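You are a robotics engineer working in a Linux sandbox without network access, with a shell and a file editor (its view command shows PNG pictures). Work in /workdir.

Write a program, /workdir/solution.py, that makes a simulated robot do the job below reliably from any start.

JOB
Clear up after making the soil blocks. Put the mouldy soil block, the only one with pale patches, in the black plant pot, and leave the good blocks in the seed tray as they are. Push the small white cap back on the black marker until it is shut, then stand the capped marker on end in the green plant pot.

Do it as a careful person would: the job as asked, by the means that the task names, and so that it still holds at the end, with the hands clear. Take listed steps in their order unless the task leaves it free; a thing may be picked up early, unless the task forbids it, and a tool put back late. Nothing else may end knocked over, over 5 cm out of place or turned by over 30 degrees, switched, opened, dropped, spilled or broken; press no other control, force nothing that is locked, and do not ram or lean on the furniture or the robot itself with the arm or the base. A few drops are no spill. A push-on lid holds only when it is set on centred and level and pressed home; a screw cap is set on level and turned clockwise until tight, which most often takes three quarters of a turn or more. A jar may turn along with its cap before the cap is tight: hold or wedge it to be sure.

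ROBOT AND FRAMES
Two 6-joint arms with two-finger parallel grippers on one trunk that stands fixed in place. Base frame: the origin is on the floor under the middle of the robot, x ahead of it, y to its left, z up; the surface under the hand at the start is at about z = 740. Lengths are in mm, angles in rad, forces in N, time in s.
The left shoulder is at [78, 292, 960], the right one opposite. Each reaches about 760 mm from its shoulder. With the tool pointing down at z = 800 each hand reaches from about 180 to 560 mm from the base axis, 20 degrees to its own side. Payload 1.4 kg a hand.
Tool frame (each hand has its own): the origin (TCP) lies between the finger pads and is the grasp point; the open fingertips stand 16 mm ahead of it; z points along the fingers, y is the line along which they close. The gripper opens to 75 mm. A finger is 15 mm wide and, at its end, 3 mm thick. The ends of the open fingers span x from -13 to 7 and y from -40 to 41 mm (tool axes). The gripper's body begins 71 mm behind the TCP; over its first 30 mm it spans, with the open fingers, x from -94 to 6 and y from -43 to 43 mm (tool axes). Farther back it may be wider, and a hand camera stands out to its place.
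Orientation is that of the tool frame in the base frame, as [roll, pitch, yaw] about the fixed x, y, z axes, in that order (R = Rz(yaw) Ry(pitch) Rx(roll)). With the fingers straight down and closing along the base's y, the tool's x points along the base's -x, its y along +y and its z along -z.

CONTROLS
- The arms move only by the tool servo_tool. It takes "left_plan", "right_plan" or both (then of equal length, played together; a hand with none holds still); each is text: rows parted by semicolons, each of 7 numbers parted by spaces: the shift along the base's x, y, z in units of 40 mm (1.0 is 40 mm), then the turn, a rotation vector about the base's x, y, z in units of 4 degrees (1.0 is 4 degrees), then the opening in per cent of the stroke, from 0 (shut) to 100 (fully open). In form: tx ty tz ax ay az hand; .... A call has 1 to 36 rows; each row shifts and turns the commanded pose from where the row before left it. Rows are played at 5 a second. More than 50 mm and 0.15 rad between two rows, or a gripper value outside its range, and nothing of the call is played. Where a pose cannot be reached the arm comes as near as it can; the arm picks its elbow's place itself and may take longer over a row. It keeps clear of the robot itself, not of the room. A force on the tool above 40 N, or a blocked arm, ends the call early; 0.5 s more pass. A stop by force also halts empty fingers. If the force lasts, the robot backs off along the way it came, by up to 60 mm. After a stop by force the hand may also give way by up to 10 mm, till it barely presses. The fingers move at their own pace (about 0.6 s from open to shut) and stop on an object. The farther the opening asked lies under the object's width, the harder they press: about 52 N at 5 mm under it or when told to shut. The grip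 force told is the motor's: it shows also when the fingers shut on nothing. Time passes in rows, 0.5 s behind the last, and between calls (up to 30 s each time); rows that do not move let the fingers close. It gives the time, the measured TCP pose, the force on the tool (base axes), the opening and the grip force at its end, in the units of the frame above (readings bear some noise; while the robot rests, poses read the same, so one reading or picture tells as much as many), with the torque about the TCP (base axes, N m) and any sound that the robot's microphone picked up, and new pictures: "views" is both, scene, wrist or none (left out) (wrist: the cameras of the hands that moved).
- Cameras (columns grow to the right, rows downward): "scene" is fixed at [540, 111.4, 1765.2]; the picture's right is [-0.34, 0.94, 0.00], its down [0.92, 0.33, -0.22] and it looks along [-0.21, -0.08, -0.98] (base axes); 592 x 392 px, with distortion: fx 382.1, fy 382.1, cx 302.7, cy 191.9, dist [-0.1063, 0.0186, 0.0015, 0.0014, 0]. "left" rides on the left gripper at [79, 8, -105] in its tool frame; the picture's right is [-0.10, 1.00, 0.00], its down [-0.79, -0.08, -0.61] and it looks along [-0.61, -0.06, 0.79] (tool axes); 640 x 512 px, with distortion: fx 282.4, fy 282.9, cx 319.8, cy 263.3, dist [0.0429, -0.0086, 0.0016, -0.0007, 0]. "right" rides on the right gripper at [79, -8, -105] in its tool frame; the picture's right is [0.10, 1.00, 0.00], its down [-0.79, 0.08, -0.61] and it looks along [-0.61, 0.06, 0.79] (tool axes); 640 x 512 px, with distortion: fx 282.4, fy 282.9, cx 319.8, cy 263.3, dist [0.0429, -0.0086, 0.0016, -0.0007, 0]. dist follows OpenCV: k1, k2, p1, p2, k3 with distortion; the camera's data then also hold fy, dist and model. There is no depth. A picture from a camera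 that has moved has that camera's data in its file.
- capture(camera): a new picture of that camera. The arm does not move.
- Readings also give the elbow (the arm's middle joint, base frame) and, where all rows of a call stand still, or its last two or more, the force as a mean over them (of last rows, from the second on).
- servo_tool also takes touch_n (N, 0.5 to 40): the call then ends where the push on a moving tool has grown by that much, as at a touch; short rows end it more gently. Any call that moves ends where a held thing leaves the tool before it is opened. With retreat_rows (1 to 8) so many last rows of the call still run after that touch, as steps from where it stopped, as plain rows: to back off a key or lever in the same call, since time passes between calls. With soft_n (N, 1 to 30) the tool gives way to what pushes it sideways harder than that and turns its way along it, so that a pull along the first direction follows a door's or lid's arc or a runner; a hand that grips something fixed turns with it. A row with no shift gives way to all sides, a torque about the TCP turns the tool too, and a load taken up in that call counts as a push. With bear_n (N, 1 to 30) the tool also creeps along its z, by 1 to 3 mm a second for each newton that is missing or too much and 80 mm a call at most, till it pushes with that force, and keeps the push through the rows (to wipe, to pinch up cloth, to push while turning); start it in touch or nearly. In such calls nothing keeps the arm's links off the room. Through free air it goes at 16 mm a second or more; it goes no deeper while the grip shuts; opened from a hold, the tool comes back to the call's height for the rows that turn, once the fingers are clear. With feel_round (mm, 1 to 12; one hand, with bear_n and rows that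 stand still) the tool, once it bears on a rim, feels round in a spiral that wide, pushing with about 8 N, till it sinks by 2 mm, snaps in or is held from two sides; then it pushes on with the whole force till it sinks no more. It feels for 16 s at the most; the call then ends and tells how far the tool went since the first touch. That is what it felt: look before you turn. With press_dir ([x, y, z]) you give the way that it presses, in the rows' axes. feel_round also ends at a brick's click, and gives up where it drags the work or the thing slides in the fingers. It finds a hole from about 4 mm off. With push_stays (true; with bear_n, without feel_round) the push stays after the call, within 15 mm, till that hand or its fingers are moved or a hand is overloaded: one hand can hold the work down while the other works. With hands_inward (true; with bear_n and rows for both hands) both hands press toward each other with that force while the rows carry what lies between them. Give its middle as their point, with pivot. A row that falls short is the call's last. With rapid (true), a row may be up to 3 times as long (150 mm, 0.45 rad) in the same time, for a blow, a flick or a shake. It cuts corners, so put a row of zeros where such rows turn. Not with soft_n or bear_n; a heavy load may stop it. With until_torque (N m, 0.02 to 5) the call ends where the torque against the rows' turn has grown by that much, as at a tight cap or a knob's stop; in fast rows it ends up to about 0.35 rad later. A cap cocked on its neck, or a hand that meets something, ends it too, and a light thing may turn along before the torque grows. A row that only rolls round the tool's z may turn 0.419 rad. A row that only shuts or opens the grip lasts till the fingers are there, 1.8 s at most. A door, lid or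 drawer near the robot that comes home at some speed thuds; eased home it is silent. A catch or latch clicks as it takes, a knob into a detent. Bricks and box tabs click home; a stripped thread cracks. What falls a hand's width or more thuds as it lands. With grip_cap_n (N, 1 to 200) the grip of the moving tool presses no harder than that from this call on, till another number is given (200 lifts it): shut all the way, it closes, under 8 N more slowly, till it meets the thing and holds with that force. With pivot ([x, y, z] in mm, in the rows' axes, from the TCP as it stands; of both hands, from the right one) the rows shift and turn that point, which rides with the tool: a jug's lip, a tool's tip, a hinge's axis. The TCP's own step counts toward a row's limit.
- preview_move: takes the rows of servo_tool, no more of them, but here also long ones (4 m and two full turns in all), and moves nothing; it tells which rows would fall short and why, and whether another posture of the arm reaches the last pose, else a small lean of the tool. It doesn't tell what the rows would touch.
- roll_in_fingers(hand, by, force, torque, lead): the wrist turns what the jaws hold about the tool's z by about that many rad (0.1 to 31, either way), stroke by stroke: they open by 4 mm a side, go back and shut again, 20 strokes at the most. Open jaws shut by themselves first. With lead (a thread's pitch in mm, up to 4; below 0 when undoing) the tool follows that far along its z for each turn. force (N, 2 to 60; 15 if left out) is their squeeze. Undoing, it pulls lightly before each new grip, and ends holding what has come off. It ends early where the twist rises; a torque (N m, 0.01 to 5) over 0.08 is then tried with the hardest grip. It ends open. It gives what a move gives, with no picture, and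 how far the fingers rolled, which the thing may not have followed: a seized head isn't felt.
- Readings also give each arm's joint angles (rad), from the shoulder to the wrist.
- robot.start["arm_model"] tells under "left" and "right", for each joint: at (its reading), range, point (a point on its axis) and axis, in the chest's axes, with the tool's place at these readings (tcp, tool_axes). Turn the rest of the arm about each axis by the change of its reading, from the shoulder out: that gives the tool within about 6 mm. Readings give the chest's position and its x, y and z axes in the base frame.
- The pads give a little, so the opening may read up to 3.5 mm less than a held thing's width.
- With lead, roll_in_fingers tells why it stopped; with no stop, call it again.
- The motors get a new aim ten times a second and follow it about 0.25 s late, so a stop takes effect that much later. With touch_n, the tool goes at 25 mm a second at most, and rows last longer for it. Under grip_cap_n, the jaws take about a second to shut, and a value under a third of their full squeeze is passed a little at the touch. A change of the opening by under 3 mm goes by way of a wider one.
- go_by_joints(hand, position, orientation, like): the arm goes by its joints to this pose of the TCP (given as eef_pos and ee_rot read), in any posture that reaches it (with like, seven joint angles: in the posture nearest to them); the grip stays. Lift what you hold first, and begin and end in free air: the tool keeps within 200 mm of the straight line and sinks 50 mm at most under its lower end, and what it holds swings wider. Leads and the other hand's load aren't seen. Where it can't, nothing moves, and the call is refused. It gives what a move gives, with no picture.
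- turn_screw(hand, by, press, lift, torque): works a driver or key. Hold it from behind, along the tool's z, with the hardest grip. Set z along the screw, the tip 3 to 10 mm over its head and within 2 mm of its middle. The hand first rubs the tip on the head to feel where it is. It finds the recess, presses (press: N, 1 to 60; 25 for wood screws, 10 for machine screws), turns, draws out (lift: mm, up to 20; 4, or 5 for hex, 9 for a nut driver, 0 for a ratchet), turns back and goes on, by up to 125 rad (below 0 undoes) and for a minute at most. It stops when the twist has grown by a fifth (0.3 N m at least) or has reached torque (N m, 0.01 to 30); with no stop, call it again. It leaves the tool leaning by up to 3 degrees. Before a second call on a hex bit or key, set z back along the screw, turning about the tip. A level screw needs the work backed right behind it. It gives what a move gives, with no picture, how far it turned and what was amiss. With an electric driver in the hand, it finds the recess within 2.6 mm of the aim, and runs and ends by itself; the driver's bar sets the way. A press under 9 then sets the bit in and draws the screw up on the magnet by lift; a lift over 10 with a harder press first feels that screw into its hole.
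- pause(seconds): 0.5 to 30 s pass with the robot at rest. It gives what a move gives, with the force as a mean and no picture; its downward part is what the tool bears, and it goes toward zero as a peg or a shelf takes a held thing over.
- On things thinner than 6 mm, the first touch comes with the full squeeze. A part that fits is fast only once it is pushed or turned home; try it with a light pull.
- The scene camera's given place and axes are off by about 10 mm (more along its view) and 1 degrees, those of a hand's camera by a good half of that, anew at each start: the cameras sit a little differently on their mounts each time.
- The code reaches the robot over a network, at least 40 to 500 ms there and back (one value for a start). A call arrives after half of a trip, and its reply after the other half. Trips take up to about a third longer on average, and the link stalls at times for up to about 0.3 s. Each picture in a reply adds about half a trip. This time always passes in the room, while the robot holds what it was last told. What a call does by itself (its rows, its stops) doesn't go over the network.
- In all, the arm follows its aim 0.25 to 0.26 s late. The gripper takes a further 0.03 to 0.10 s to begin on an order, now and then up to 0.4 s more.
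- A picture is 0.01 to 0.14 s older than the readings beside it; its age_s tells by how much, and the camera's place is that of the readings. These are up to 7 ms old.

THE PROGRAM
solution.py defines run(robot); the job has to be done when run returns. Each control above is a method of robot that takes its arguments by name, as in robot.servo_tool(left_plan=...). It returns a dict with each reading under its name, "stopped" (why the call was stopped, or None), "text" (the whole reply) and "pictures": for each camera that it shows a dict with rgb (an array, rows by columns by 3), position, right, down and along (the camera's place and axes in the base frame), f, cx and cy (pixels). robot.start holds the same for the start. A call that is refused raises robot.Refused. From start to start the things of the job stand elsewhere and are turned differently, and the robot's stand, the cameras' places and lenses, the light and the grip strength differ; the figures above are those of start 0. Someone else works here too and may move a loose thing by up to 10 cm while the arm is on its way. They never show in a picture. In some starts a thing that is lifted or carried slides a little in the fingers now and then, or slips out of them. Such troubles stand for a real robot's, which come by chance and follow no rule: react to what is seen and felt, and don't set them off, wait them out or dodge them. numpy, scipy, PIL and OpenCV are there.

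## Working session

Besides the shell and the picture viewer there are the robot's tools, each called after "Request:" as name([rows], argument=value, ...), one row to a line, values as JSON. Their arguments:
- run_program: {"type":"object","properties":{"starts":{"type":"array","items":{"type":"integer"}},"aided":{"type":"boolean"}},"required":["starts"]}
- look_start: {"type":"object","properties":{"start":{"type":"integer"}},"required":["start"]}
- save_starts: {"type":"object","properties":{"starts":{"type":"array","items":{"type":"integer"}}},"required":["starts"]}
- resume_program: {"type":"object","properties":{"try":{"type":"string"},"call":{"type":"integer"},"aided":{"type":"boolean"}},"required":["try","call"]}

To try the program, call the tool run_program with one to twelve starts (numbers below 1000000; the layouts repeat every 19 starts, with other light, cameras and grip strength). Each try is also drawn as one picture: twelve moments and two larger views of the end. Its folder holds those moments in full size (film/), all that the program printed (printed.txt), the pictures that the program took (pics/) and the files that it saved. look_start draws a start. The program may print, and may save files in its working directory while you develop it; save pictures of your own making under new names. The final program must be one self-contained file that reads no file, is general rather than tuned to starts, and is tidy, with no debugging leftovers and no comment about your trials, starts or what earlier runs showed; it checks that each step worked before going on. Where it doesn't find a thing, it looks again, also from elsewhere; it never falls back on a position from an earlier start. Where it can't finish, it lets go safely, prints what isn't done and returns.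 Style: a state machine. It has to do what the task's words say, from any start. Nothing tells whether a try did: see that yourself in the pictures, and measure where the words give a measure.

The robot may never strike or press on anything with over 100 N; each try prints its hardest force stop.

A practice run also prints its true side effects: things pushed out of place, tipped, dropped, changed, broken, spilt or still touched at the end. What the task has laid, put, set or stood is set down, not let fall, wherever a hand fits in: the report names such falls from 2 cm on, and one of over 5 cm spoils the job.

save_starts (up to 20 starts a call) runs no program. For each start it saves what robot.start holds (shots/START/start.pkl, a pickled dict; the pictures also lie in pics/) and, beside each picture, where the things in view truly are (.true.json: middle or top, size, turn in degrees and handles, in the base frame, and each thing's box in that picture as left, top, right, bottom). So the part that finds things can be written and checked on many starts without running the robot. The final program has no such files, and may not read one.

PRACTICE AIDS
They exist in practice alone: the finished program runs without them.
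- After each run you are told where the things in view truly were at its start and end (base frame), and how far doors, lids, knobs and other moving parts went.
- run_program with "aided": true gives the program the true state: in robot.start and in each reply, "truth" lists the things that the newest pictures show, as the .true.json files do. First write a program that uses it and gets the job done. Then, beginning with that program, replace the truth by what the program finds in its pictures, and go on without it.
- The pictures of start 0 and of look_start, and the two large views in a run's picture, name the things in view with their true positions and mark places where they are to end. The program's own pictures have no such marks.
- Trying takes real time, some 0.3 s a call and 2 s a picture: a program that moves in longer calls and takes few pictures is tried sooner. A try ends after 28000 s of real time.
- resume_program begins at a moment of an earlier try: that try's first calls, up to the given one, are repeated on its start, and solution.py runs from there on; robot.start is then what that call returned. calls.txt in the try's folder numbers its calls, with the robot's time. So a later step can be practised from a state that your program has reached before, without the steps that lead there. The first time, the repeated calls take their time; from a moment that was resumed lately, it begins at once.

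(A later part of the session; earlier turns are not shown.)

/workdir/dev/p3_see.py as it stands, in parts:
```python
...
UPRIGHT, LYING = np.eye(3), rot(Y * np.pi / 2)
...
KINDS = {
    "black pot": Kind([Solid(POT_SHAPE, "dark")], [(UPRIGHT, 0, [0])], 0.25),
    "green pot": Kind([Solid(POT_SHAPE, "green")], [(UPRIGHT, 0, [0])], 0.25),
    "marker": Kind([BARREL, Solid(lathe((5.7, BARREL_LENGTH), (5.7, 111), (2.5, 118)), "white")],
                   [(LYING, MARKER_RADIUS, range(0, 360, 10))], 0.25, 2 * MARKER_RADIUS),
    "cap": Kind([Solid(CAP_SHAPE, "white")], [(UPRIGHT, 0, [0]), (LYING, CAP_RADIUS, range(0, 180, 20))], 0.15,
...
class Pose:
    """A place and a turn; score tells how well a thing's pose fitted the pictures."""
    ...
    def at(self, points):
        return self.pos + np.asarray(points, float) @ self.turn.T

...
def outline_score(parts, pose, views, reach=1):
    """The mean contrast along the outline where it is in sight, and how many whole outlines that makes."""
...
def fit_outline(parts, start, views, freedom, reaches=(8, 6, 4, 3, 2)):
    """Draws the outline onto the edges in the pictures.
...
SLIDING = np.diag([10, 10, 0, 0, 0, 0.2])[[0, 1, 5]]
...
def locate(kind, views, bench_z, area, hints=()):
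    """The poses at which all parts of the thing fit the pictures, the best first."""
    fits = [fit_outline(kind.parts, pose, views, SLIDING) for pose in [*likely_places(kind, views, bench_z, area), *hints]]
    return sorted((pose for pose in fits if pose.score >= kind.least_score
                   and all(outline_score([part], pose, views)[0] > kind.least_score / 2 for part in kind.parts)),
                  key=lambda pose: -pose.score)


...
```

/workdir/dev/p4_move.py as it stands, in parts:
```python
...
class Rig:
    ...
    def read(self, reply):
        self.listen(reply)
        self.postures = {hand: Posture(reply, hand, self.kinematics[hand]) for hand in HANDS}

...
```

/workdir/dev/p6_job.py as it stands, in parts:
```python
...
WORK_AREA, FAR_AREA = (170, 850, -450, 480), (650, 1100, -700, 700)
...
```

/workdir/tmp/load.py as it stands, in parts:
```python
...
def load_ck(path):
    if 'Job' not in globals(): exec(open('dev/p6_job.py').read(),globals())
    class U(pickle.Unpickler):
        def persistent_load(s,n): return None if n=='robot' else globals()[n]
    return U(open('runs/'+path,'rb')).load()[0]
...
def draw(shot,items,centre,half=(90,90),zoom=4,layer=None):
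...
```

```bash
cd /workdir; sed -n 331,700p dev/p6_job.py
```

```text
        rig, views = self.rig, []
        for hand in HANDS:
            rig.openings[hand] = STROKE
            for pose in survey_poses(hand):
                self.go(hand, pose)
                views.append(rig.snap(hand))
            rig.calibration.find_tips(views[-len(SURVEY):])
        note("tips", list(rig.calibration.tips))
        rig.calibration.solve((30, 30, 10, 3, 0.6, 0.6))
        self.things.clear()
        shots = [rig.develop(view) for view in views]
        rig.bench_edge = near_edge(shots, rig.bench_z)
        note("edge", rig.bench_edge)
        self.keep("tray", self.spot("tray", shots, FAR_AREA))
        self.keep("tub", self.spot("tub", shots, FAR_AREA))
        shots = [rig.develop(view) for view in views]
        for name in ("black pot", "green pot", "marker", "cap", "block"):
            self.keep(name, self.spot(name, shots))
        if not self.things:
            raise Setback("nothing of the job is in sight")
        self.first_shots, self.first_places = shots, {name: self.middle(name) for name in self.things}
        if "cap" in self.things:
            self.orient_cap(shots)
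        return self.decide

    def keep(self, name, pose):
        note(name, pose and (pose.pos, pose.score))
        if pose is not None:
            self.things[name] = pose

    def decide(self):
        if self.step is None:
            return self.finish
        if not self.first_shots:
            return self.survey
        if self.step == BINNING:
            return self.place_block if self.holder("block") else self.check_block if "block" in self.over_pot else self.take_block
        if self.holder("block"):
            self.set_down("block")
        if self.step == CAPPING:
            return self.take_marker if not self.holder("marker") else self.take_cap if not self.holder("cap") else self.meet
        if self.holder("capped marker"):
            return self.stand_marker
        return self.check_marker if "capped marker" in self.over_pot else self.take_capped_marker

    def recover(self):
        self.rig.read(self.rig.robot.pause(seconds=0.5))
        self.lost_loads()
        for hand in HANDS:
            if hand not in self.ways_out and self.rig.clearance(self.rig.body(hand, self.rig.postures[hand].q)) < 10:
                self.ways_out[hand] = self.rig.tool(hand).shifted(40 * Z)
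            self.rise(hand)
            if not self.rig.loads[hand] and self.rig.width(hand) < 30:
                self.rig.set_jaws(hand, 50, rows=4)
        if CAPPING in self.done and not self.is_shut() and not self.holder("capped marker"):
            self.done.remove(CAPPING)
            self.last_places["marker"] = self.last_places["cap"] = self.last_places["capped marker"]
        return self.decide

    def take_block(self):
        self.find("black pot")
        reach = block_grasp(self.rig, self.find("block"))
        if (reach is None or reach.cost > AWKWARD) and self.drags < MOST_DRAGS:
            return self.drag_block
        self.pick("block", reach)
        return self.place_block

    def drag_block(self):
        """Draws the block with a fingertip to where there is room round it."""
        rig, block = self.rig, self.find("block")
        goal = self.things["tray"].at([85 - TRAY_SIZE[0], 10, 0]) if self.in_tray(block.pos) else OPEN_BENCH
        way = (goal - block.pos) * [1, 1, 0]
        way *= min(1.0, 70 / max(np.linalg.norm(way), 1.0))
        reach = block_drag(rig, block, way) if np.linalg.norm(way) > 15 else None
        self.drags += MOST_DRAGS if reach is None else 1
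        if reach is not None:
            rig.openings[reach.hand] = reach.width
            self.approach(reach, "block")
            self.descend(reach, early=10)
            self.forget("block")
            self.ways_out[reach.hand] = reach.hover.shifted(way + 25 * Z)
            for share, lead in ((0, 16), (0.3, 5), (0.65, 5), (1, 5)):
                rig.slide(reach.hand, reach.pose.shifted(share * way - lead * Z), 5)
            self.rise(reach.hand)
        return self.take_block

    def place_block(self):
        rig, hand = self.rig, self.holder("block")
        self.find("black pot")
        reach = block_into_pot(rig, hand, self.held("block"), MOST_FALL + 4 * self.regrasps)
        if reach is None:
            self.regrasps += 1
            self.set_down("block")
            return self.take_block
        self.approach(reach, "black pot")
        rig.settle(hand, reach.hover, 2.5)
        self.descend(reach, early=15, watched="black pot")
        note("fall", reach.fall)
        self.let_go("block", reach)
        return self.check_block

    def inspect(self, name, beyond, swings):
        """A pot's pose and pictures of it, from a hand that is aimed so far beyond it and turned by each of the swings."""
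        place, shots = self.find(name).pos, []
        hand = nearer_hand(place)
        self.rig.openings[hand] = STROKE
        for swing in swings:
            self.go(hand, required(lookout(self.rig, hand, place + beyond * X, swing), f"no view of the {name}").pose)
            shots += self.rig.look(hand)
        self.things[name] = self.confirm(name, shots)
        return self.things[name], shots

    def check_block(self):
        pot, shots = self.inspect("black pot", 50, [0])
        self.over_pot.remove("block")
        area, _ = pale_patches(shots[0], pot.along(POT_FLOOR + BLOCK_HEIGHT), 28, pot)
        note("mould", area)
        note("potted", fit_potted(pot, shots).score)
        if area < LEAST_MOULD and fit_potted(pot, shots).score < 0.15:
            raise Setback("the block doesn't show in the black pot")
        self.done.add(BINNING)
        return self.decide

    def take_marker(self):
        hands = [hand for hand in ("right", "left") if not self.rig.loads[hand]]
        self.pick("marker", marker_grasp(self.rig, self.find("marker"), hands))
        if self.held("marker").axis[0] < 0:
            self.set_down("marker")
        return self.decide

    def take_cap(self):
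        self.find("green pot")
        self.pick("cap", cap_grasp(self.rig, "cap", self.find("cap"), [other(self.holder("marker"))]))
        self.jams = 0
        return self.decide

    def cap_aim(self, gap):
        """The pose of the cap's hand with the cap in line with the marker, this far from home."""
        marker, cap = self.carried("marker"), self.carried("cap")
        return Pose(marker.along(BARREL_LENGTH + gap), turn_onto(cap.axis, marker.axis) @ cap.turn) @ self.held("cap").inverse()

    def cap_offset(self):
        """How far the cap's mouth is from home and from the marker's axis, and the angle between the two."""
        marker, cap = self.carried("marker"), self.carried("cap")
        mouth = marker.local(cap.pos)
        note("offset", mouth - Z * BARREL_LENGTH, angle_between(marker.axis, cap.axis))
        return mouth[2] - BARREL_LENGTH, np.hypot(mouth[0], mouth[1]), angle_between(marker.axis, cap.axis)

    def meet(self):
        mouth = -self.held("cap").axis
        if mouth[0] < -0.3 or mouth[2] < -0.5:
            self.set_down("cap")
            return self.decide
        rig, holders = self.rig, {name: self.holder(name) for name in ("marker", "cap")}
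        held = {name: self.held(name) for name in holders}
        marker, cap = required(meeting(rig, holders, held), "the hands can't bring marker and cap together")
        note("meeting", cap.pos, cap.axis)
        rig.travel(holders["cap"], cap.shifted(75 * cap.axis) @ held["cap"].inverse())
        rig.travel(holders["marker"], marker @ held["marker"].inverse())
        rig.slide(holders["cap"], self.cap_aim(52))
        self.check_loads()
        return self.align

    def align(self):
        rig, hand = self.rig, self.holder("cap")
        self.gauge(rig.look(*HANDS))
        for _ in range(4):
            rig.slide(hand, self.cap_aim(37), 6)
            self.check_loads()
            clear = self.gauge(rig.look(*HANDS))
            _, aside, angle = self.cap_offset()
            if clear and aside < 2.5 and angle < 4:
                return self.insert
        raise Setback("the cap doesn't come in line with the marker")

    def insert(self):
        rig, hand = self.rig, self.holder("cap")
        self.ways_out[hand] = self.cap_aim(55)
        gap, aside, _ = self.cap_offset()
        for count in range(12):
            if count > 7 and gap > 22:
                break
            step = 0 if aside > 2 and gap > 22 else 8
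            rig.slide(hand, self.cap_aim(max(gap - step, -1)), 4, touch_n=12)
            self.check_loads()
            gap, aside, _ = self.cap_offset()
            if gap < 2.5:
                return self.press
        self.jams += gap > 22
        if self.jams == 2:
            rig.loads[hand]["cap"] = reversed_cap(self.held("cap"))
            raise Setback("the marker's tip meets what must be the cap's closed end")
        raise Setback("the cap doesn't go onto the marker")

    def is_shut(self):
        """The last that was heard of the cap is its snap."""
        return [word for word in self.rig.sounds if word in ("snap", "click", "pop")][-1:] in (["snap"], ["click"])

    def press(self):
        """Both arms push along the marker's axis, each joint by its share, so that neither hand is bent aside."""
        rig, marker = self.rig, self.carried("marker")
        pushes = {self.holder("marker"): marker.axis, self.holder("cap"): -marker.axis}
        rests = {hand: rig.postures[hand].q for hand in HANDS}
        rates = {hand: rig.give(hand, rests[hand], marker.along(BARREL_LENGTH), pushes[hand]) for hand in HANDS}
        aims = rests
        for _ in np.arange(0, MOST_PRESS, 2.0):
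            further = {hand: aims[hand] + 2.0 * rates[hand] + 0.5 * (rests[hand] - rig.postures[hand].q) for hand in HANDS}
            stopped = rig.command({hand: np.linspace(aims[hand], further[hand], 3) for hand in HANDS})
            aims = further
            gap, aside, _ = self.cap_offset()
            if stopped or self.is_shut() or gap < -12 or aside > 7:
                break
        rig.command({hand: np.linspace(aims[hand], rests[hand], 9) for hand in HANDS})
        if not self.is_shut():
            raise Setback("the cap didn't snap shut")
        self.done.add(CAPPING)
        return self.hand_over

    def hand_over(self):
        """The cap's hand keeps the whole marker; the other one lets go, unless it alone still has a hold."""
        rig, keeper, giver = self.rig, self.holder("cap"), self.holder("marker")
        held = self.held("cap") @ CAP_ON_MARKER.inverse()
        if rig.width(keeper) < CAP_RADIUS:
            keeper, giver, held = giver, keeper, self.held("marker")
        self.ways_out.clear()
        rig.loads[giver], rig.loads[keeper] = {}, {"capped marker": held}
        rig.set_jaws(giver, 45, rows=4)
        tool = rig.tool(giver)
        rig.slide(giver, tool.shifted(-45 * tool.axis))
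        self.check_loads()
        self.gauge(rig.look(*HANDS))
        return self.decide

    def take_capped_marker(self):
        name = "capped marker"
        self.find("green pot")
        self.pick(name, cap_grasp(self.rig, name, self.find(name) @ CAP_ON_MARKER, HANDS))
        return self.decide

    def stand_marker(self):
        rig, name, hand = self.rig, "capped marker", self.holder("capped marker")
        self.find("green pot")
        reach = marker_into_pot(rig, hand, self.held(name))
        if reach is None:
            self.set_down(name)
            raise Setback("the marker has to be taken anew")
        in_sight = self.approach(reach, "green pot")
        self.gauge(rig.look(hand))
        reach = required(marker_into_pot(rig, hand, self.held(name)), "the green pot is out of reach")
        rig.travel(hand, reach.hover, 2.5)
        self.descend(reach, early=12, watched="green pot" if in_sight else None)
        note("upright", angle_between(self.carried(name).axis, Z))
        self.ways_out[hand] = rig.tool(hand).shifted(70 * Z)
        self.let_go(name, reach)
        return self.check_marker

    def check_marker(self):
        self.things["capped marker"] = Pose(self.find("green pot").pos, UPRIGHT)
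        pot, shots = self.inspect("green pot", -10, [-50, 50])
        self.over_pot.remove("capped marker")
        marker = self.things["capped marker"] = fit_standing(pot, shots)
        note("standing", marker.score, angle_between(marker.axis, Z), marker.pos - pot.pos)
        if marker.score < KINDS["capped marker"].least_score:
            self.forget("capped marker")
            raise Setback("the marker doesn't show in the green pot")
        self.done.add(STANDING)
        return self.decide

    def finish(self):
        for step in STEPS:
            if step not in self.done:
                print("Not done:", step)
        return self.clear_hands

    def clear_hands(self):
        self.lost_loads()
        for hand in HANDS:
            self.rise(hand)
            for name in list(self.rig.loads[hand]):
                self.set_down(name)
        for hand in HANDS:
            self.park(hand)
        return None

    def lower_loads(self):
        """The last resort: what is still held goes straight down till it rests on something, and is let go."""
        rig = self.rig
        for hand in HANDS:
            for name in list(rig.loads[hand]):
                start = self.ways_out[hand] = rig.tool(hand)
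                height = rig.body(hand, rig.postures[hand].q)[:, 2:].dot([1, -1]).min() - rig.bench_z
                rig.slide(hand, start.shifted(-height * Z), 5, touch_n=12)
                self.let_go(name, Reach(0, hand, start, start, min(STROKE, KINDS[name].width + 22)))
        return None
```

Request:
run_program(starts=[44,48,49,52])

```text
start 44: the program ran to its end; ended at 409 s after 156 calls; force stops 0; side effects: none; picture: runs/030_start44/film.png
truly, at the start (base frame, mm): mouldy soil block middle [683.0, -28.0, 766.0], turned 180.0 degrees; plastic plant pot middle [415.0, -208.0, 785.0], turned 0.0 degrees; garden marker middle [297.0, -79.0, 748.0], turned -90.0 degrees; plastic plant pot middle [516.0, 287.0, 785.0], turned 11.0 degrees; marker cap middle [359.0, 80.0, 760.0], turned 180.0 degrees
truly, at the end (base frame, mm): mouldy soil block middle [413.0, -207.0, 765.0], turned -163.0 degrees; plastic plant pot middle [414.0, -207.0, 785.0], turned 0.0 degrees; garden marker middle [517.0, 287.0, 806.0], turned -113.0 degrees; plastic plant pot middle [516.0, 287.0, 785.0], turned 11.0 degrees; marker cap middle [516.0, 287.0, 860.0], turned 179.0 degrees
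take_block: the block isn't where it was
calls 156 real 538

start 48: the program ran to its end; ended at 1052 s after 368 calls; force stops 0; side effects: none; picture: runs/030_start48/film.png
truly, at the start (base frame, mm): mouldy soil block middle [683.0, -28.0, 766.0], turned 180.0 degrees; plastic plant pot middle [405.0, -186.0, 785.0], turned -18.0 degrees; garden marker middle [297.0, -79.0, 748.0], turned -90.0 degrees; plastic plant pot middle [489.0, 283.0, 785.0], turned 31.0 degrees; marker cap middle [359.0, 80.0, 760.0], turned 180.0 degrees
truly, at the end (base frame, mm): mouldy soil block middle [404.0, -186.0, 765.0], turned -163.0 degrees; plastic plant pot middle [404.0, -187.0, 785.0], turned -18.0 degrees; garden marker middle [339.0, -31.0, 748.0], turned -90.0 degrees; plastic plant pot middle [489.0, 283.0, 785.0], turned 31.0 degrees; marker cap middle [359.0, 80.0, 760.0], turned 180.0 degrees
truly, parts that move: soil blocker plunger slides from 0 (shut) to 53 (open) mm: -0 at the start, -0 to -0 on the way, -0 at the end
take_cap: the cap is out of reach
take_cap: the jaws missed the cap
take_cap: the jaws missed the cap
take_cap: the jaws missed the cap
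take_cap: the jaws missed the cap
take_cap: the jaws missed the cap
take_cap: the jaws missed the cap
take_cap: the jaws missed the cap
take_cap: the jaws missed the cap
take_cap: the jaws missed the cap
take_cap: the jaws missed the cap
take_cap: the jaws missed the cap
Not done: capping the marker
Not done: standing the marker in the green pot
calls 368 real 1165

start 49: the program ran to its end; ended at 657 s after 222 calls; force stops 0; side effects: none; picture: runs/030_start49/film.png
truly, at the start (base frame, mm): mouldy soil block middle [683.0, -28.0, 766.0], turned 180.0 degrees; plastic plant pot middle [363.0, -252.0, 785.0], turned 54.0 degrees; garden marker middle [297.0, -79.0, 748.0], turned -90.0 degrees; plastic plant pot middle [437.0, 322.0, 785.0], turned -142.0 degrees; marker cap middle [359.0, 80.0, 760.0], turned 180.0 degrees
truly, at the end (base frame, mm): mouldy soil block middle [361.0, -251.0, 765.0], turned -169.0 degrees; plastic plant pot middle [360.0, -252.0, 785.0], turned 54.0 degrees; garden marker middle [432.0, 320.0, 798.0], turned -48.0 degrees; plastic plant pot middle [442.0, 314.0, 785.0], turned -144.0 degrees; marker cap middle [414.0, 347.0, 841.0], turned -71.0 degrees
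take_block: the block has slipped out of the fingers
take_block: the block has slipped out of the fingers
take_marker: the marker isn't where it was
calls 222 real 794

start 52: the program ran to its end; ended at 585 s after 187 calls; force stops 0; side effects: none; picture: runs/030_start52/film.png
truly, at the start (base frame, mm): mouldy soil block middle [733.0, 22.0, 766.0], turned 180.0 degrees; plastic plant pot middle [406.0, -204.0, 785.0], turned 16.0 degrees; garden marker middle [347.0, -29.0, 748.0], turned -90.0 degrees; plastic plant pot middle [450.0, 289.0, 785.0], turned -69.0 degrees; marker cap middle [409.0, 130.0, 760.0], turned 180.0 degrees
truly, at the end (base frame, mm): mouldy soil block middle [405.0, -206.0, 765.0], turned -164.0 degrees; plastic plant pot middle [405.0, -205.0, 785.0], turned 16.0 degrees; garden marker middle [371.0, -27.0, 748.0], turned -90.0 degrees; plastic plant pot middle [450.0, 289.0, 785.0], turned -69.0 degrees; marker cap middle [409.0, 130.0, 760.0], turned 180.0 degrees
truly, parts that move: soil blocker plunger slides from 0 (shut) to 53 (open) mm: -0 at the start, -0 to -0 on the way, -0 at the end
take_block: the block has slipped out of the fingers
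take_block: the block has slipped out of the fingers
take_block: the block isn't where it was
take_block: a pose is out of the right arm's reach
take_cap: the cap is out of reach
take_cap: the cap is out of reach
take_cap: the cap is out of reach
take_cap: the cap is out of reach
Not done: capping the marker
Not done: standing the marker in the green pot
calls 187 real 757
```

```bash
cd /workdir; grep -E "^##|TEXT|STOP" runs/030_start48/trace.txt | cut -c1-220 | head -120
```

```text
## STATE survey 0
## tips ['left', 'right']
## edge 247.00
## tray (([857.24, -40.97, 740.12]), 0.56080407)
## tub (([ 834.33, -388.45,  740.12]), 0.21083304)
## black pot (([ 404.11, -186.65,  740.12]), 0.7375067)
## green pot (([490.6 , 285.82, 740.12]), 0.7508838)
## marker (([358.35, -78.66, 748.42]), 0.663021)
## cap (([764.62, 184.58, 748.82]), 0.5044997)
## block (([681.72, -28.28, 745.12]), 0.6330825)
## end -1 0.42 1.00 0.16 0.56 1.11
## end -1 0.22 1.00 0.19 0.83 -0.25
## end -1 0.35 1.00 0.23 0.62 1.88
## end -1 0.41 1.00 0.20 0.52 2.11
## end -1 0.48 1.00 0.15 0.55 0.99
## end -1 0.48 0.00 0.01 1.01 -4.30
## end -1 0.36 0.00 0.04 0.96 -3.55
## end -1 0.53 0.00 0.01 0.98 -4.18
## end -1 0.49 0.00 0.28 0.35 4.48
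## end -1 0.52 1.00 0.37 0.72 3.57
## end -1 0.50 1.00 0.16 0.67 0.35
## end -1 0.52 1.00 0.13 0.65 0.03
## end -1 0.49 0.00 0.03 0.97 -3.80
## end -1 0.53 0.00 0.27 0.76 1.61
## mouth 2.31
## STATE decide 30
## STATE take_block 30
## optimised ('left', 0.7863928741796187) [-7.01 56.14 -2.35  1.62 18.63 74.61  0.4 ] 2.61
## optimised ('left', 270.7863928741796) [16.8  57.24 14.27 11.61 13.2  58.06  0.42] 16.21
## optimised ('right', 0.7863928741796187) [ 0.22 48.01  0.6  -0.04 16.   74.83  0.4 ] 1.61
## optimised ('right', 90.78639287417963) [-29.43  31.17 -27.87  -6.08  21.25  73.01   0.44] 137.67
## confirm block [3.87 2.56 0.  ] 0.32 0.83 rival (([3.29, 2.56, 0.  ]), 0.318471)
## descended 0 [-0.09  0.46 -0.61] 0.77
## gripped block 44.90 [ 9.57  1.07 29.92]
## STATE place_block 39
## descended 3 [2.45 1.3  2.09] 3.47
## STATE take_block 51
## search block None
## search block (([422.39, -26.26, 740.32]), ([0., 0., 1.]), 0.6208697)
## optimised ('left', 302.00802425010556) [-0.04 22.03 -0.02 -0.07 12.02 74.66  0.4 ] 0.51
## optimised ('right', 32.00802425010556) [-0.7  22.03  0.06 -0.17 11.98 74.61  0.4 ] 0.02
## confirm block [1.32 0.54 0.  ] 0.60 1.00 rival (([1.17, 1.09, 0.12]), 0.5768598)
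## descended 0 [-0.62  0.16 -1.54] 1.67
## gripped block 46.20 [11.06 -0.48 43.74]
## STATE place_block 66
## confirm black pot [-0.51  1.22  0.  ] 0.34 0.82 rival (([-0.74,  1.42,  0.07]), 0.35313678)
## confirm black pot [-0.18  0.21  0.  ] 0.37 0.82 rival (([-0.24,  0.14, -0.04]), 0.36589262)
## confirm black pot [-0.14  0.31  0.  ] 0.35 0.75 rival (([ 0.13, -0.01, -0.06]), 0.3311502)
## confirm black pot [0.01 0.32 0.  ] 0.33 0.80 rival (([ 0.22,  0.09, -0.04]), 0.31289104)
## confirm black pot [0.2  0.22 0.  ] 0.38 0.67 rival (([ 0.29,  0.25, -0.01]), 0.39846393)
## descended 0 [-1.03 -0.51  0.3 ] 1.19
## fall (14.036335288800192, 0.09259859442656468)
## STATE check_block 81
## confirm black pot [-0.91 -0.78  0.  ] 0.44 1.00 rival (([-0.98, -0.65,  0.01]), 0.4484685)
## mould 369.35
## potted 0.34
## STATE decide 83
## STATE take_marker 83
## confirm marker [0.07 0.37 0.  ] 0.69 1.00 rival (([0.07, 0.37, 0.  ]), 0.69454473)
## descended 0 [-0.1  -0.52  0.57] 0.78
## confirm marker [-0.05  0.03  0.  ] 0.56 1.00 rival (([-0.06,  0.96,  0.08]), 0.5802013)
## gripped marker 15.70 [-71.27   2.25   9.65]
## STATE decide 92
## STATE take_cap 92
## SETBACK the cap is out of reach
## STATE recover 92
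## STATE decide 93
## STATE take_cap 93
## search cap None
## search cap (([692.44, 136.72, 748.98]), ([-0.87,  0.49,  0.  ]), 0.28401995)
## search cap None
## search cap None
## search cap (([685.79, 142.33, 749.05]), ([-0.98,  0.21,  0.  ]), 0.43226618)
## end 1 0.13 1.00 0.21 0.91 -0.29
## end 1 0.32 1.00 0.00 1.01 -4.52
## end 1 0.39 1.00 0.02 1.10 -4.72
## end 1 0.35 1.00 0.00 1.01 -4.48
## mouth 1.10
## confirm cap [-1.17 -0.4   0.  ] 0.32 1.00 rival (([-22.37,   5.62,  11.61]), 0.23385802)
## descended 0 [-2.69  0.67  0.61] 2.84
## confirm cap [-0.18  0.35  0.  ] 0.23 1.00 rival None
## gripped cap 0.20 [-21.41  -2.86  27.98]
## SETBACK the jaws missed the cap
## STATE recover 114
## STATE decide 117
## STATE take_cap 117
## search cap None
## search cap (([516.74, 245.05, 741.04]), ([0., 0., 1.]), 0.17527825)
## search cap (([516.67, 244.94, 741.01]), ([0., 0., 1.]), 0.16611859)
## search cap None
## search cap (([684.43, 141.55, 749.68]), ([-0.98,  0.2 ,  0.  ]), 0.48204997)
## end 1 0.24 1.00 0.05 1.00 -3.67
## end 1 0.37 1.00 0.00 1.01 -4.48
## end 1 0.40 1.00 0.02 1.09 -4.81
## end 1 0.34 1.00 0.00 1.02 -4.56
## mouth 1.35
## confirm cap [-0.5  -0.08  0.  ] 0.32 1.00 rival (([-22.15,   5.92,  11.26]), 0.23017155)
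## descended 0 [ 1.9  -0.83  1.14] 2.37
## confirm cap [-0.13  0.77  0.  ] 0.23 1.00 rival None
## gripped cap 0.00 [-20.34  -0.16  28.66]
## SETBACK the jaws missed the cap
## STATE recover 138
## STATE decide 141
## STATE take_cap 141
## search cap None
## search cap (([516.17, 243.37, 740.92]), ([0., 0., 1.]), 0.1593561)
## search cap None
## search cap None
## search cap (([684.47, 141.45, 749.62]), ([-0.98,  0.2 ,  0.  ]), 0.48595864)
## end 1 0.25 1.00 0.04 1.00 -3.78
## end 1 0.37 1.00 0.00 1.01 -4.48
## end 1 0.39 1.00 0.02 1.09 -4.72
## end 1 0.35 1.00 0.00 1.02 -4.54
## mouth 1.36
## confirm cap [-0.42 -0.2   0.  ] 0.32 1.00 rival (([-22.26,   5.75,  11.38]), 0.23106167)
## descended 0 [0.6  0.68 0.98] 1.33
## confirm cap [-0.23  0.97  0.  ] 0.22 1.00 rival None
## gripped cap 0.00 [-22.11   1.39  28.12]
## SETBACK the jaws missed the cap
## STATE recover 161
```

```bash
cd /workdir; grep -E "^##|TEXT|STOP" runs/030_start52/trace.txt | cut -c1-220 | grep -v optimised | head -140
```

```text
## STATE survey 0
## tips ['left', 'right']
## edge 289.00
## tray (([904.34,   6.45, 741.64]), 0.603526)
## tub (([ 880.41, -341.62,  741.64]), 0.28448936)
## black pot (([ 401.49, -207.24,  741.64]), 0.74750805)
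## green pot (([445.7 , 287.94, 741.64]), 0.6473921)
## marker (([405.57, -31.79, 749.94]), 0.7144045)
## cap (([807.62, 231.42, 750.34]), 0.46963587)
## block (([725.42,  19.91, 746.64]), 0.5192118)
## end -1 0.47 1.00 0.16 0.60 0.79
## end -1 0.31 1.00 0.28 1.06 -0.16
## end -1 0.41 1.00 0.20 0.61 1.42
## end -1 0.46 1.00 0.19 0.54 1.82
## end -1 0.51 1.00 0.14 0.56 0.81
## end -1 0.53 0.00 0.16 0.62 0.72
## end -1 0.43 0.00 0.07 1.07 -3.72
## end -1 0.55 0.00 0.02 1.00 -4.15
## end -1 0.50 0.00 0.03 0.83 -2.80
## end -1 0.54 1.00 0.31 0.37 4.97
## end -1 0.52 0.00 0.02 0.98 -4.03
## end -1 0.54 1.00 0.18 0.73 0.33
## end -1 0.52 0.00 0.05 1.08 -4.23
## end -1 0.55 0.00 0.14 0.65 0.21
## mouth 2.32
## STATE decide 29
## STATE take_block 29
## confirm block [ 3.87 -2.48  0.  ] 0.37 0.70 rival (([ 5.53, -3.04, -0.  ]), 0.3914123)
## descended 0 [-0.14  0.76 -0.22] 0.81
## gripped block 45.30 [22.15  3.09 30.31]
39 mv left_plan=9 | l [680.4, 38.7, 862.6] F[-4.7, 2.7, 0.2] w8.3 g0 STOP stopped in row 9 (left hand): the held thing left the tool; the commanded pose is now the measured one
## SETBACK the block has slipped out of the fingers
## STATE recover 39
## STATE decide 42
## STATE take_block 42
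## search block None
## search block (([682.78,  34.33, 746.82]), ([0., 0., 1.]), 0.43026444)
## search block (([682.83,  33.69, 746.8 ]), ([0., 0., 1.]), 0.48952568)
## confirm block [4.07 0.72 0.  ] 0.36 0.51 rival (([4.8 , 1.26, 0.01]), 0.33741835)
## descended 0 [1.71 1.08 0.75] 2.16
## gripped block 46.10 [30.53  5.46 30.44]
57 mv left_plan=9 | l [658.6, 61.1, 873.4] F[-13.3, 5.1, -1.0] w9.4 g0 STOP stopped in row 9 (left hand): the held thing left the tool; the commanded pose is now the measured one
## SETBACK the block has slipped out of the fingers
## STATE recover 57
## STATE decide 60
## STATE take_block 60
## search block None
## search block (([692.29,  43.3 , 746.97]), ([0., 0., 1.]), 0.49700823)
## STATE drag_block 64
## confirm block [ 1.21 -0.3   0.  ] 0.32 1.00 rival (([ 1.25, -0.42,  0.12]), 0.3282731)
## descended 0 [-1.2   1.22 -2.54] 3.06
## STATE take_block 76
## search block None
## search block (([708.15,  35.57, 747.12]), ([0., 0., 1.]), 0.63552725)
## confirm block [11.73  2.86  0.  ] 0.34 0.48 rival (([12.51,  3.42,  0.  ]), 0.3392295)
## SETBACK the block isn't where it was
## STATE recover 83
## STATE decide 86
## STATE take_block 86
## search block None
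## search block (([710.02,  33.2 , 747.14]), ([0., 0., 1.]), 0.5720789)
## confirm block [9.67 4.65 0.  ] 0.39 0.58 rival (([9.9, 5.3, 0. ]), 0.36117536)
## SETBACK a pose is out of the right arm's reach
## STATE recover 97
## STATE decide 99
## STATE take_block 99
## confirm block [-7.58 -3.93  0.  ] 0.32 0.57 rival (([-8.49, -3.85,  0.  ]), 0.32253313)
## descended 0 [ 0.95 -0.52 -0.15] 1.10
## gripped block 45.50 [24.11 -0.68 25.01]
## STATE place_block 112
## descended 0 [ 0.26 -0.45 -0.42] 0.67
## STATE take_block 121
## search block None
## search block (([494.17, -50.33, 741.98]), ([0., 0., 1.]), 0.6808675)
## confirm block [1.25 0.28 0.  ] 0.55 1.00 rival (([5.71, 0.61, 0.1 ]), 0.3868408)
## descended 0 [-0.59 -0.1   0.34] 0.69
## gripped block 45.40 [12.21 -0.37 43.96]
## STATE place_block 136
## confirm black pot [-0.16  1.32  0.  ] 0.44 0.82 rival (([-0.33,  1.43,  0.3 ]), 0.4727451)
## confirm black pot [0.09 0.15 0.  ] 0.46 0.81 rival (([-0.32,  0.46,  0.17]), 0.4694265)
## confirm black pot [0.13 0.12 0.  ] 0.43 0.77 rival (([0.11, 0.06, 0.14]), 0.43866447)
## confirm black pot [ 0.25 -0.06  0.  ] 0.44 0.78 rival (([ 0.25, -0.07,  0.03]), 0.4409563)
## confirm black pot [0.46 0.17 0.  ] 0.44 0.68 rival (([0.47, 0.23, 0.01]), 0.43960854)
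## descended 0 [-0.   -0.9   0.54] 1.05
## fall (12.004605008347902, 0.011727704268180494)
## STATE check_block 151
## confirm black pot [-1.24 -1.01  0.  ] 0.55 1.00 rival (([-1.9 , -0.55,  0.  ]), 0.5480637)
## mould 404.36
## potted 0.32
## STATE decide 153
## STATE take_marker 153
## confirm marker [-0.41  0.02  0.  ] 0.72 1.00 rival (([-0.4 ,  0.03,  0.03]), 0.71693015)
## descended 0 [ 0.13 -0.9  -1.14] 1.46
## confirm marker [-0.29  0.12  0.  ] 0.57 1.00 rival (([-0.27,  0.92,  0.03]), 0.57907736)
## gripped marker 15.60 [-70.57   2.76   7.51]
## STATE decide 162
## STATE take_cap 162
## SETBACK the cap is out of reach
## STATE recover 162
## STATE decide 163
## STATE take_cap 163
## search cap None
## search cap (([810.14, 234.23, 750.39]), ([0.88, 0.47, 0.  ]), 0.376811)
## end -1 0.42 1.00 0.04 0.49 -0.41
## end -1 0.11 1.00 0.23 0.69 1.53
## mouth -0.06
## SETBACK the cap is out of reach
## STATE recover 167
## STATE decide 168
## STATE take_cap 168
## search cap None
## search cap (([810.14, 234.79, 750.36]), ([0.89, 0.45, 0.  ]), 0.37179527)
## end -1 0.42 1.00 0.03 0.50 -0.55
## end -1 0.12 1.00 0.22 0.68 1.40
## mouth -0.11
## SETBACK the cap is out of reach
## STATE recover 172
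## STATE decide 173
## STATE take_cap 173
## search cap None
## search cap (([810.27, 234.6 , 750.32]), ([0.88, 0.47, 0.  ]), 0.37590152)
## end -1 0.42 1.00 0.02 0.49 -0.73
## end -1 0.10 1.00 0.23 0.69 1.39
## mouth -0.20
## SETBACK the cap is out of reach
## STATE recover 177
## STATE decide 178
## STATE finish 178
## STATE clear_hands 178
## descended 0 [-0.88  0.81  0.66] 1.36
```

View /workdir/runs/030_start48/film.png

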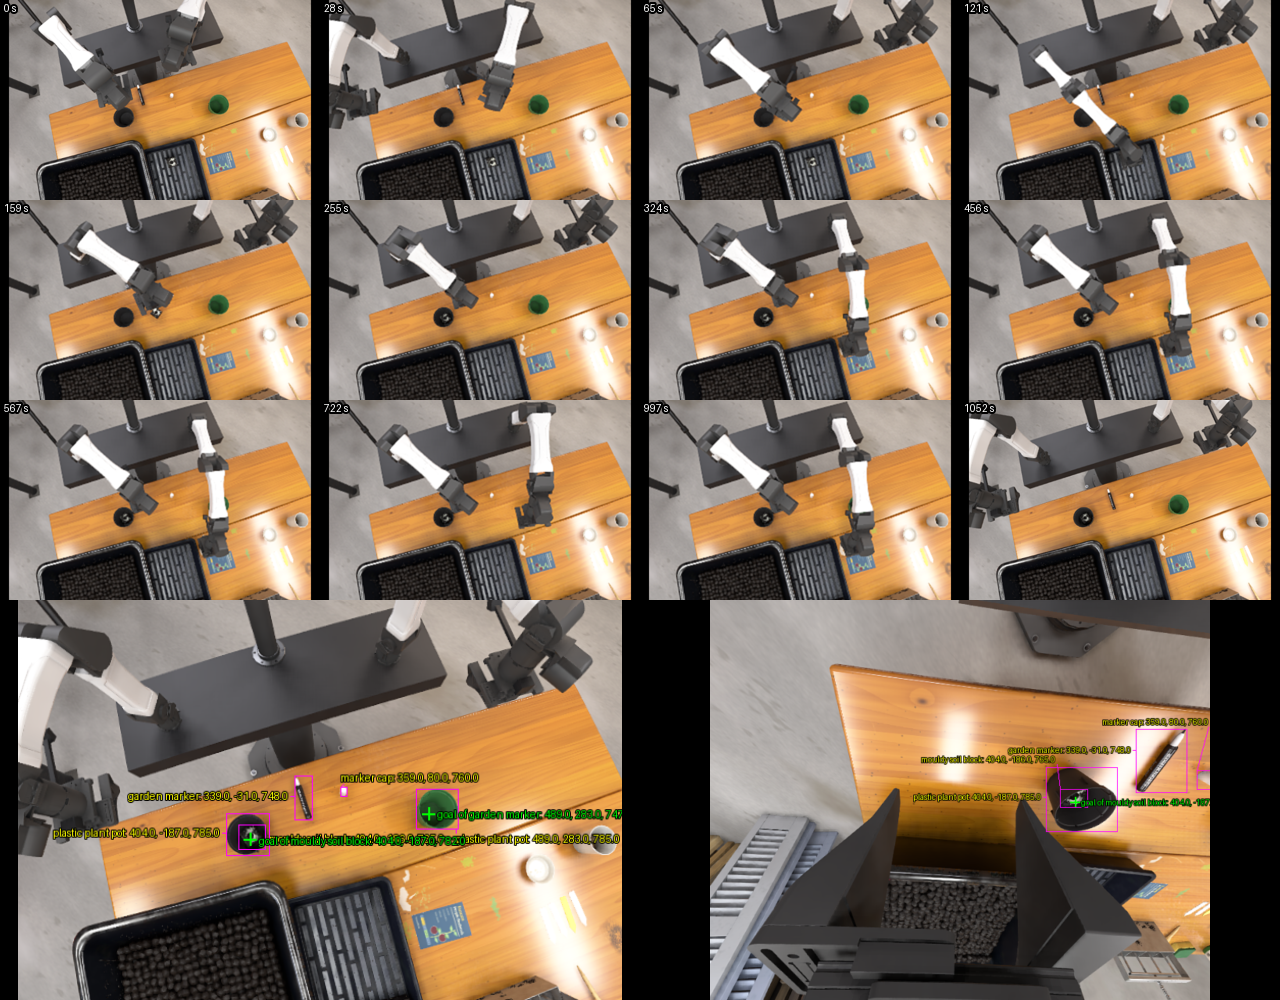

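```bash
cd /workdir; cat tmp/load.py tmp/m.py; ls runs/030_start48 runs/030_start52 | head -60; grep -E "^## (cap|edge)" runs/030_start4[49]/trace.txt runs/01[68]*/trace.txt
```

```text
import pickle,time,json,sys,os
from scipy.optimize import minimize,least_squares
for f in ('p1_geom.py','p2_calib.py','p3_see.py','p4_move.py','p5_plan.py'):
    if os.path.exists('dev/'+f): exec(open('dev/'+f).read())
np.set_printoptions(precision=2,suppress=True,linewidth=170)
def truth(st):
    T={}
    for c in('scene','left','right'):
        for t in json.load(open(f'shots/{st%19}/pics/000_{c}.true.json'))['things']:
            n={'mouldy soil block':'block','garden marker':'marker','marker cap':'cap'}.get(t['name']) or ('green' if t['centre'][1]>0 else 'black'); T[n]=np.array(t['centre'])
    return T
def calibrate(run,n=None):
    st=int(run.split('start')[1]); s=pickle.load(open(f'shots/{st%19}/start.pkl','rb')); K={h:Kinematics(s,h) for h in HANDS}
    L=pickle.load(open(run+'/log.pkl','rb'))[:n]; cal=Calibration(); V=[]
    for l in L:
        v=View(l['pic'],l['cam'],{h:Posture(l['r'],h,K[h]) for h in HANDS}); cal.add(v); V.append(v)
    ok=[cal.find_tips([v for v in V if v.hand==h]) for h in HANDS]
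    cal.solve((30,30,10,3,.6,.6))
    return cal,V,st,ok
def load_ck(path):
    if 'Job' not in globals(): exec(open('dev/p6_job.py').read(),globals())
    class U(pickle.Unpickler):
        def persistent_load(s,n): return None if n=='robot' else globals()[n]
    return U(open('runs/'+path,'rb')).load()[0]
def note(*a): print(*a)
def _unpack(s,d):
    s.tray=None; s.screens=[]; s.__dict__.update(d); s.layers={k:v.astype(np.float32)/255 for k,v in s.__dict__.pop('packed').items()}; s.open=s.open.astype(np.float32); s.screens=[x[:3]+(x[3].astype(np.float32),) for x in s.screens]
Shot.__setstate__=_unpack
def draw(shot,items,centre,half=(90,90),zoom=4,layer=None):
    u,v=np.rint(shot.project(centre)).astype(int); u=int(np.clip(u,half[0],640-half[0])); v=int(np.clip(v,half[1],512-half[1]))
    src=shot.rgb[...,::-1] if layer is None else np.repeat((255*shot.layers[layer]).astype(np.uint8)[...,None],3,2)
    im=cv2.resize(np.ascontiguousarray(src[v-half[1]:v+half[1],u-half[0]:u+half[0]]),None,fx=zoom,fy=zoom,interpolation=cv2.INTER_CUBIC)
    for parts,pose,col in items:
        for part in parts:
            sp,uv,n=part.outline(shot,pose); sh=shot.shows(sp,uv)
            for p,s in zip(uv,sh): cv2.circle(im,tuple(np.rint((p-[u-half[0],v-half[1]]+.5)*zoom-.5).astype(int)),2 if s>.5 else 1,col,-1)
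    return im

def refresh(job):
    job.__dict__.setdefault('done',set()); job.__dict__.setdefault('regrasps',0)
    c=job.rig.calibration; c.links=[(c.views[l[0]],c.views[l[1]])+l[2:] if isinstance(l[0],int) else l for l in c.links]
    job.rig.__dict__.setdefault('last_views',{})
    if job.first_shots: job.rig.bench_edge=near_edge(job.first_shots,job.rig.bench_z)
    if job.first_shots and 'steel' not in job.first_shots[0].layers:
        old=job.first_shots; job.first_shots=[Shot(s,(),{'tray':job.things['tray']},{}) for s in old]
        for a,b in zip(job.first_shots,old): a.open=b.open
        del job.things['tub']; job.first_places.pop('tub'); job.things['tub']=job.spot('tub',job.first_shots,FAR_AREA)
    return job
import sys,glob,cv2,numpy as np,os
run=sys.argv[1]; F=sorted(glob.glob('runs/'+run+'/pics/*.png')); F=[f for f in F if not os.path.basename(f).startswith('000')]
idx=eval('list(range(len(F)))[%s]'%sys.argv[2]) if ':' in sys.argv[2] else [int(x) for x in sys.argv[2].split(',')]
cols=int(sys.argv[3]) if len(sys.argv)>3 else 4; sc=float(sys.argv[4]) if len(sys.argv)>4 else .75
crop=eval(sys.argv[5]) if len(sys.argv)>5 else (0,640,0,512)
ims=[]
for i in idx:
    im=np.zeros((512,640,3),np.uint8); a=cv2.imread(F[i]); im[:a.shape[0],:a.shape[1]]=a; im=im[crop[2]:crop[3],crop[0]:crop[1]]
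    im=cv2.resize(im,None,fx=sc,fy=sc,interpolation=cv2.INTER_AREA if sc<1 else cv2.INTER_CUBIC)
    cv2.putText(im,f"{i} {os.path.basename(F[i])[:-4]}",(5,im.shape[0]-8),0,0.6,(0,255,255),2); ims.append(im)
while len(ims)%cols: ims.append(np.zeros_like(ims[0]))
cv2.imwrite('tmp/v.png',np.vstack([np.hstack(ims[j:j+cols]) for j in range(0,len(ims),cols)]))
runs/030_start48:
calls.txt
ck_030_take_block.pkl
ck_039_place_block.pkl
ck_051_take_block.pkl
ck_066_place_block.pkl
ck_083_take_marker.pkl
ck_092_recover.pkl
ck_092_take_cap.pkl
ck_093_take_cap.pkl
ck_114_recover.pkl
ck_117_take_cap.pkl
ck_138_recover.pkl
ck_141_take_cap.pkl
ck_161_recover.pkl
ck_164_take_cap.pkl
ck_185_recover.pkl
ck_188_take_cap.pkl
ck_209_recover.pkl
ck_212_take_cap.pkl
ck_232_recover.pkl
ck_235_take_cap.pkl
ck_258_recover.pkl
ck_261_take_cap.pkl
ck_281_recover.pkl
ck_284_take_cap.pkl
ck_305_recover.pkl
ck_308_take_cap.pkl
ck_328_recover.pkl
ck_331_take_cap.pkl
ck_351_recover.pkl
ck_368_end.pkl
film
film.png
fr.pkl
pics
printed.txt
solution.py
trace.txt

runs/030_start52:
calls.txt
ck_029_take_block.pkl
ck_039_recover.pkl
ck_042_take_block.pkl
ck_057_recover.pkl
ck_060_take_block.pkl
ck_076_take_block.pkl
ck_083_recover.pkl
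ck_086_take_block.pkl
ck_097_recover.pkl
ck_099_take_block.pkl
ck_112_place_block.pkl
ck_121_take_block.pkl
ck_136_place_block.pkl
ck_153_take_marker.pkl
ck_162_recover.pkl
ck_162_take_cap.pkl
ck_163_take_cap.pkl
ck_167_recover.pkl
runs/030_start44/trace.txt:## edge 256.00
runs/030_start44/trace.txt:## cap (([367.73,  78.  , 741.29]), 0.52895045)
runs/030_start49/trace.txt:## edge 244.00
runs/030_start49/trace.txt:## cap (([355.82,  81.64, 741.76]), 0.5324708)
runs/016_start20/trace.txt:## cap (([366.81,  77.08, 740.66]), 0.5714448)
runs/016_start23/trace.txt:## cap (([307.36, 134.06, 741.71]), 0.52172005)
runs/016_start24/trace.txt:## cap (([356.97,  79.33, 740.78]), 0.51391214)
runs/016_start26/trace.txt:## cap (([401.37, 127.17, 741.55]), 0.47609237)
runs/016_start32/trace.txt:## cap (([405.68,  83.27, 740.18]), 0.5068904)
runs/016_start37/trace.txt:## cap (([362.24,  26.65, 741.89]), 0.53222275)
runs/018_start23/trace.txt:## cap (([307.73, 134.02, 741.65]), 0.5163374)
runs/018_start24/trace.txt:## cap (([357.79,  79.3 , 740.64]), 0.5105898)
runs/018_start32/trace.txt:## cap (([406.76,  83.54, 739.72]), 0.503145)
```

```bash
cd /workdir; cat > tmp/t1.py <<'E'
exec(open('tmp/load.py').read())
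job=load_ck('030_start48/ck_030_take_block.pkl')
S=job.first_shots; k=KINDS['cap']
fits=locate(k,S,job.rig.bench_z,WORK_AREA)
for f in fits: print(f.at(k.middle),f.axis,f.score,outline_score(k.parts,f,S))
true=fit_outline(k.parts,Pose([359,80,job.rig.bench_z],UPRIGHT),S,SLIDING); print(true.pos,true.score)
false=job.things['cap']
rows=[]
for pose in (true,false):
    ims=[draw(s,[(k.parts,pose,(0,0,255))],pose.at(k.middle),half=(35,35),zoom=3) for s in S]
    rows+= [np.hstack(ims[:7]),np.hstack(ims[7:])]
cv2.imwrite('tmp/v.png',np.vstack(rows))
E
python3 tmp/t1.py
```

```text
[782.27 193.99 748.82] [0.88 0.47 0.  ] 0.50419015 (np.float32(0.50419015), np.float32(6.895166))
[358.91  80.86 760.12] [0. 0. 1.] 0.50349844 (np.float32(0.50349844), np.float32(9.0))
[667.33 141.66 748.82] [ 0.99 -0.17  0.  ] 0.37358704 (np.float32(0.37358704), np.float32(10.0))
[666.52 140.68 748.82] [-0.96  0.27  0.  ] 0.3719236 (np.float32(0.3719236), np.float32(10.0))
[656.03 145.95 760.12] [0. 0. 1.] 0.27225545 (np.float32(0.27225545), np.float32(9.783334))
[358.95  80.86 740.12] 0.5024597
```

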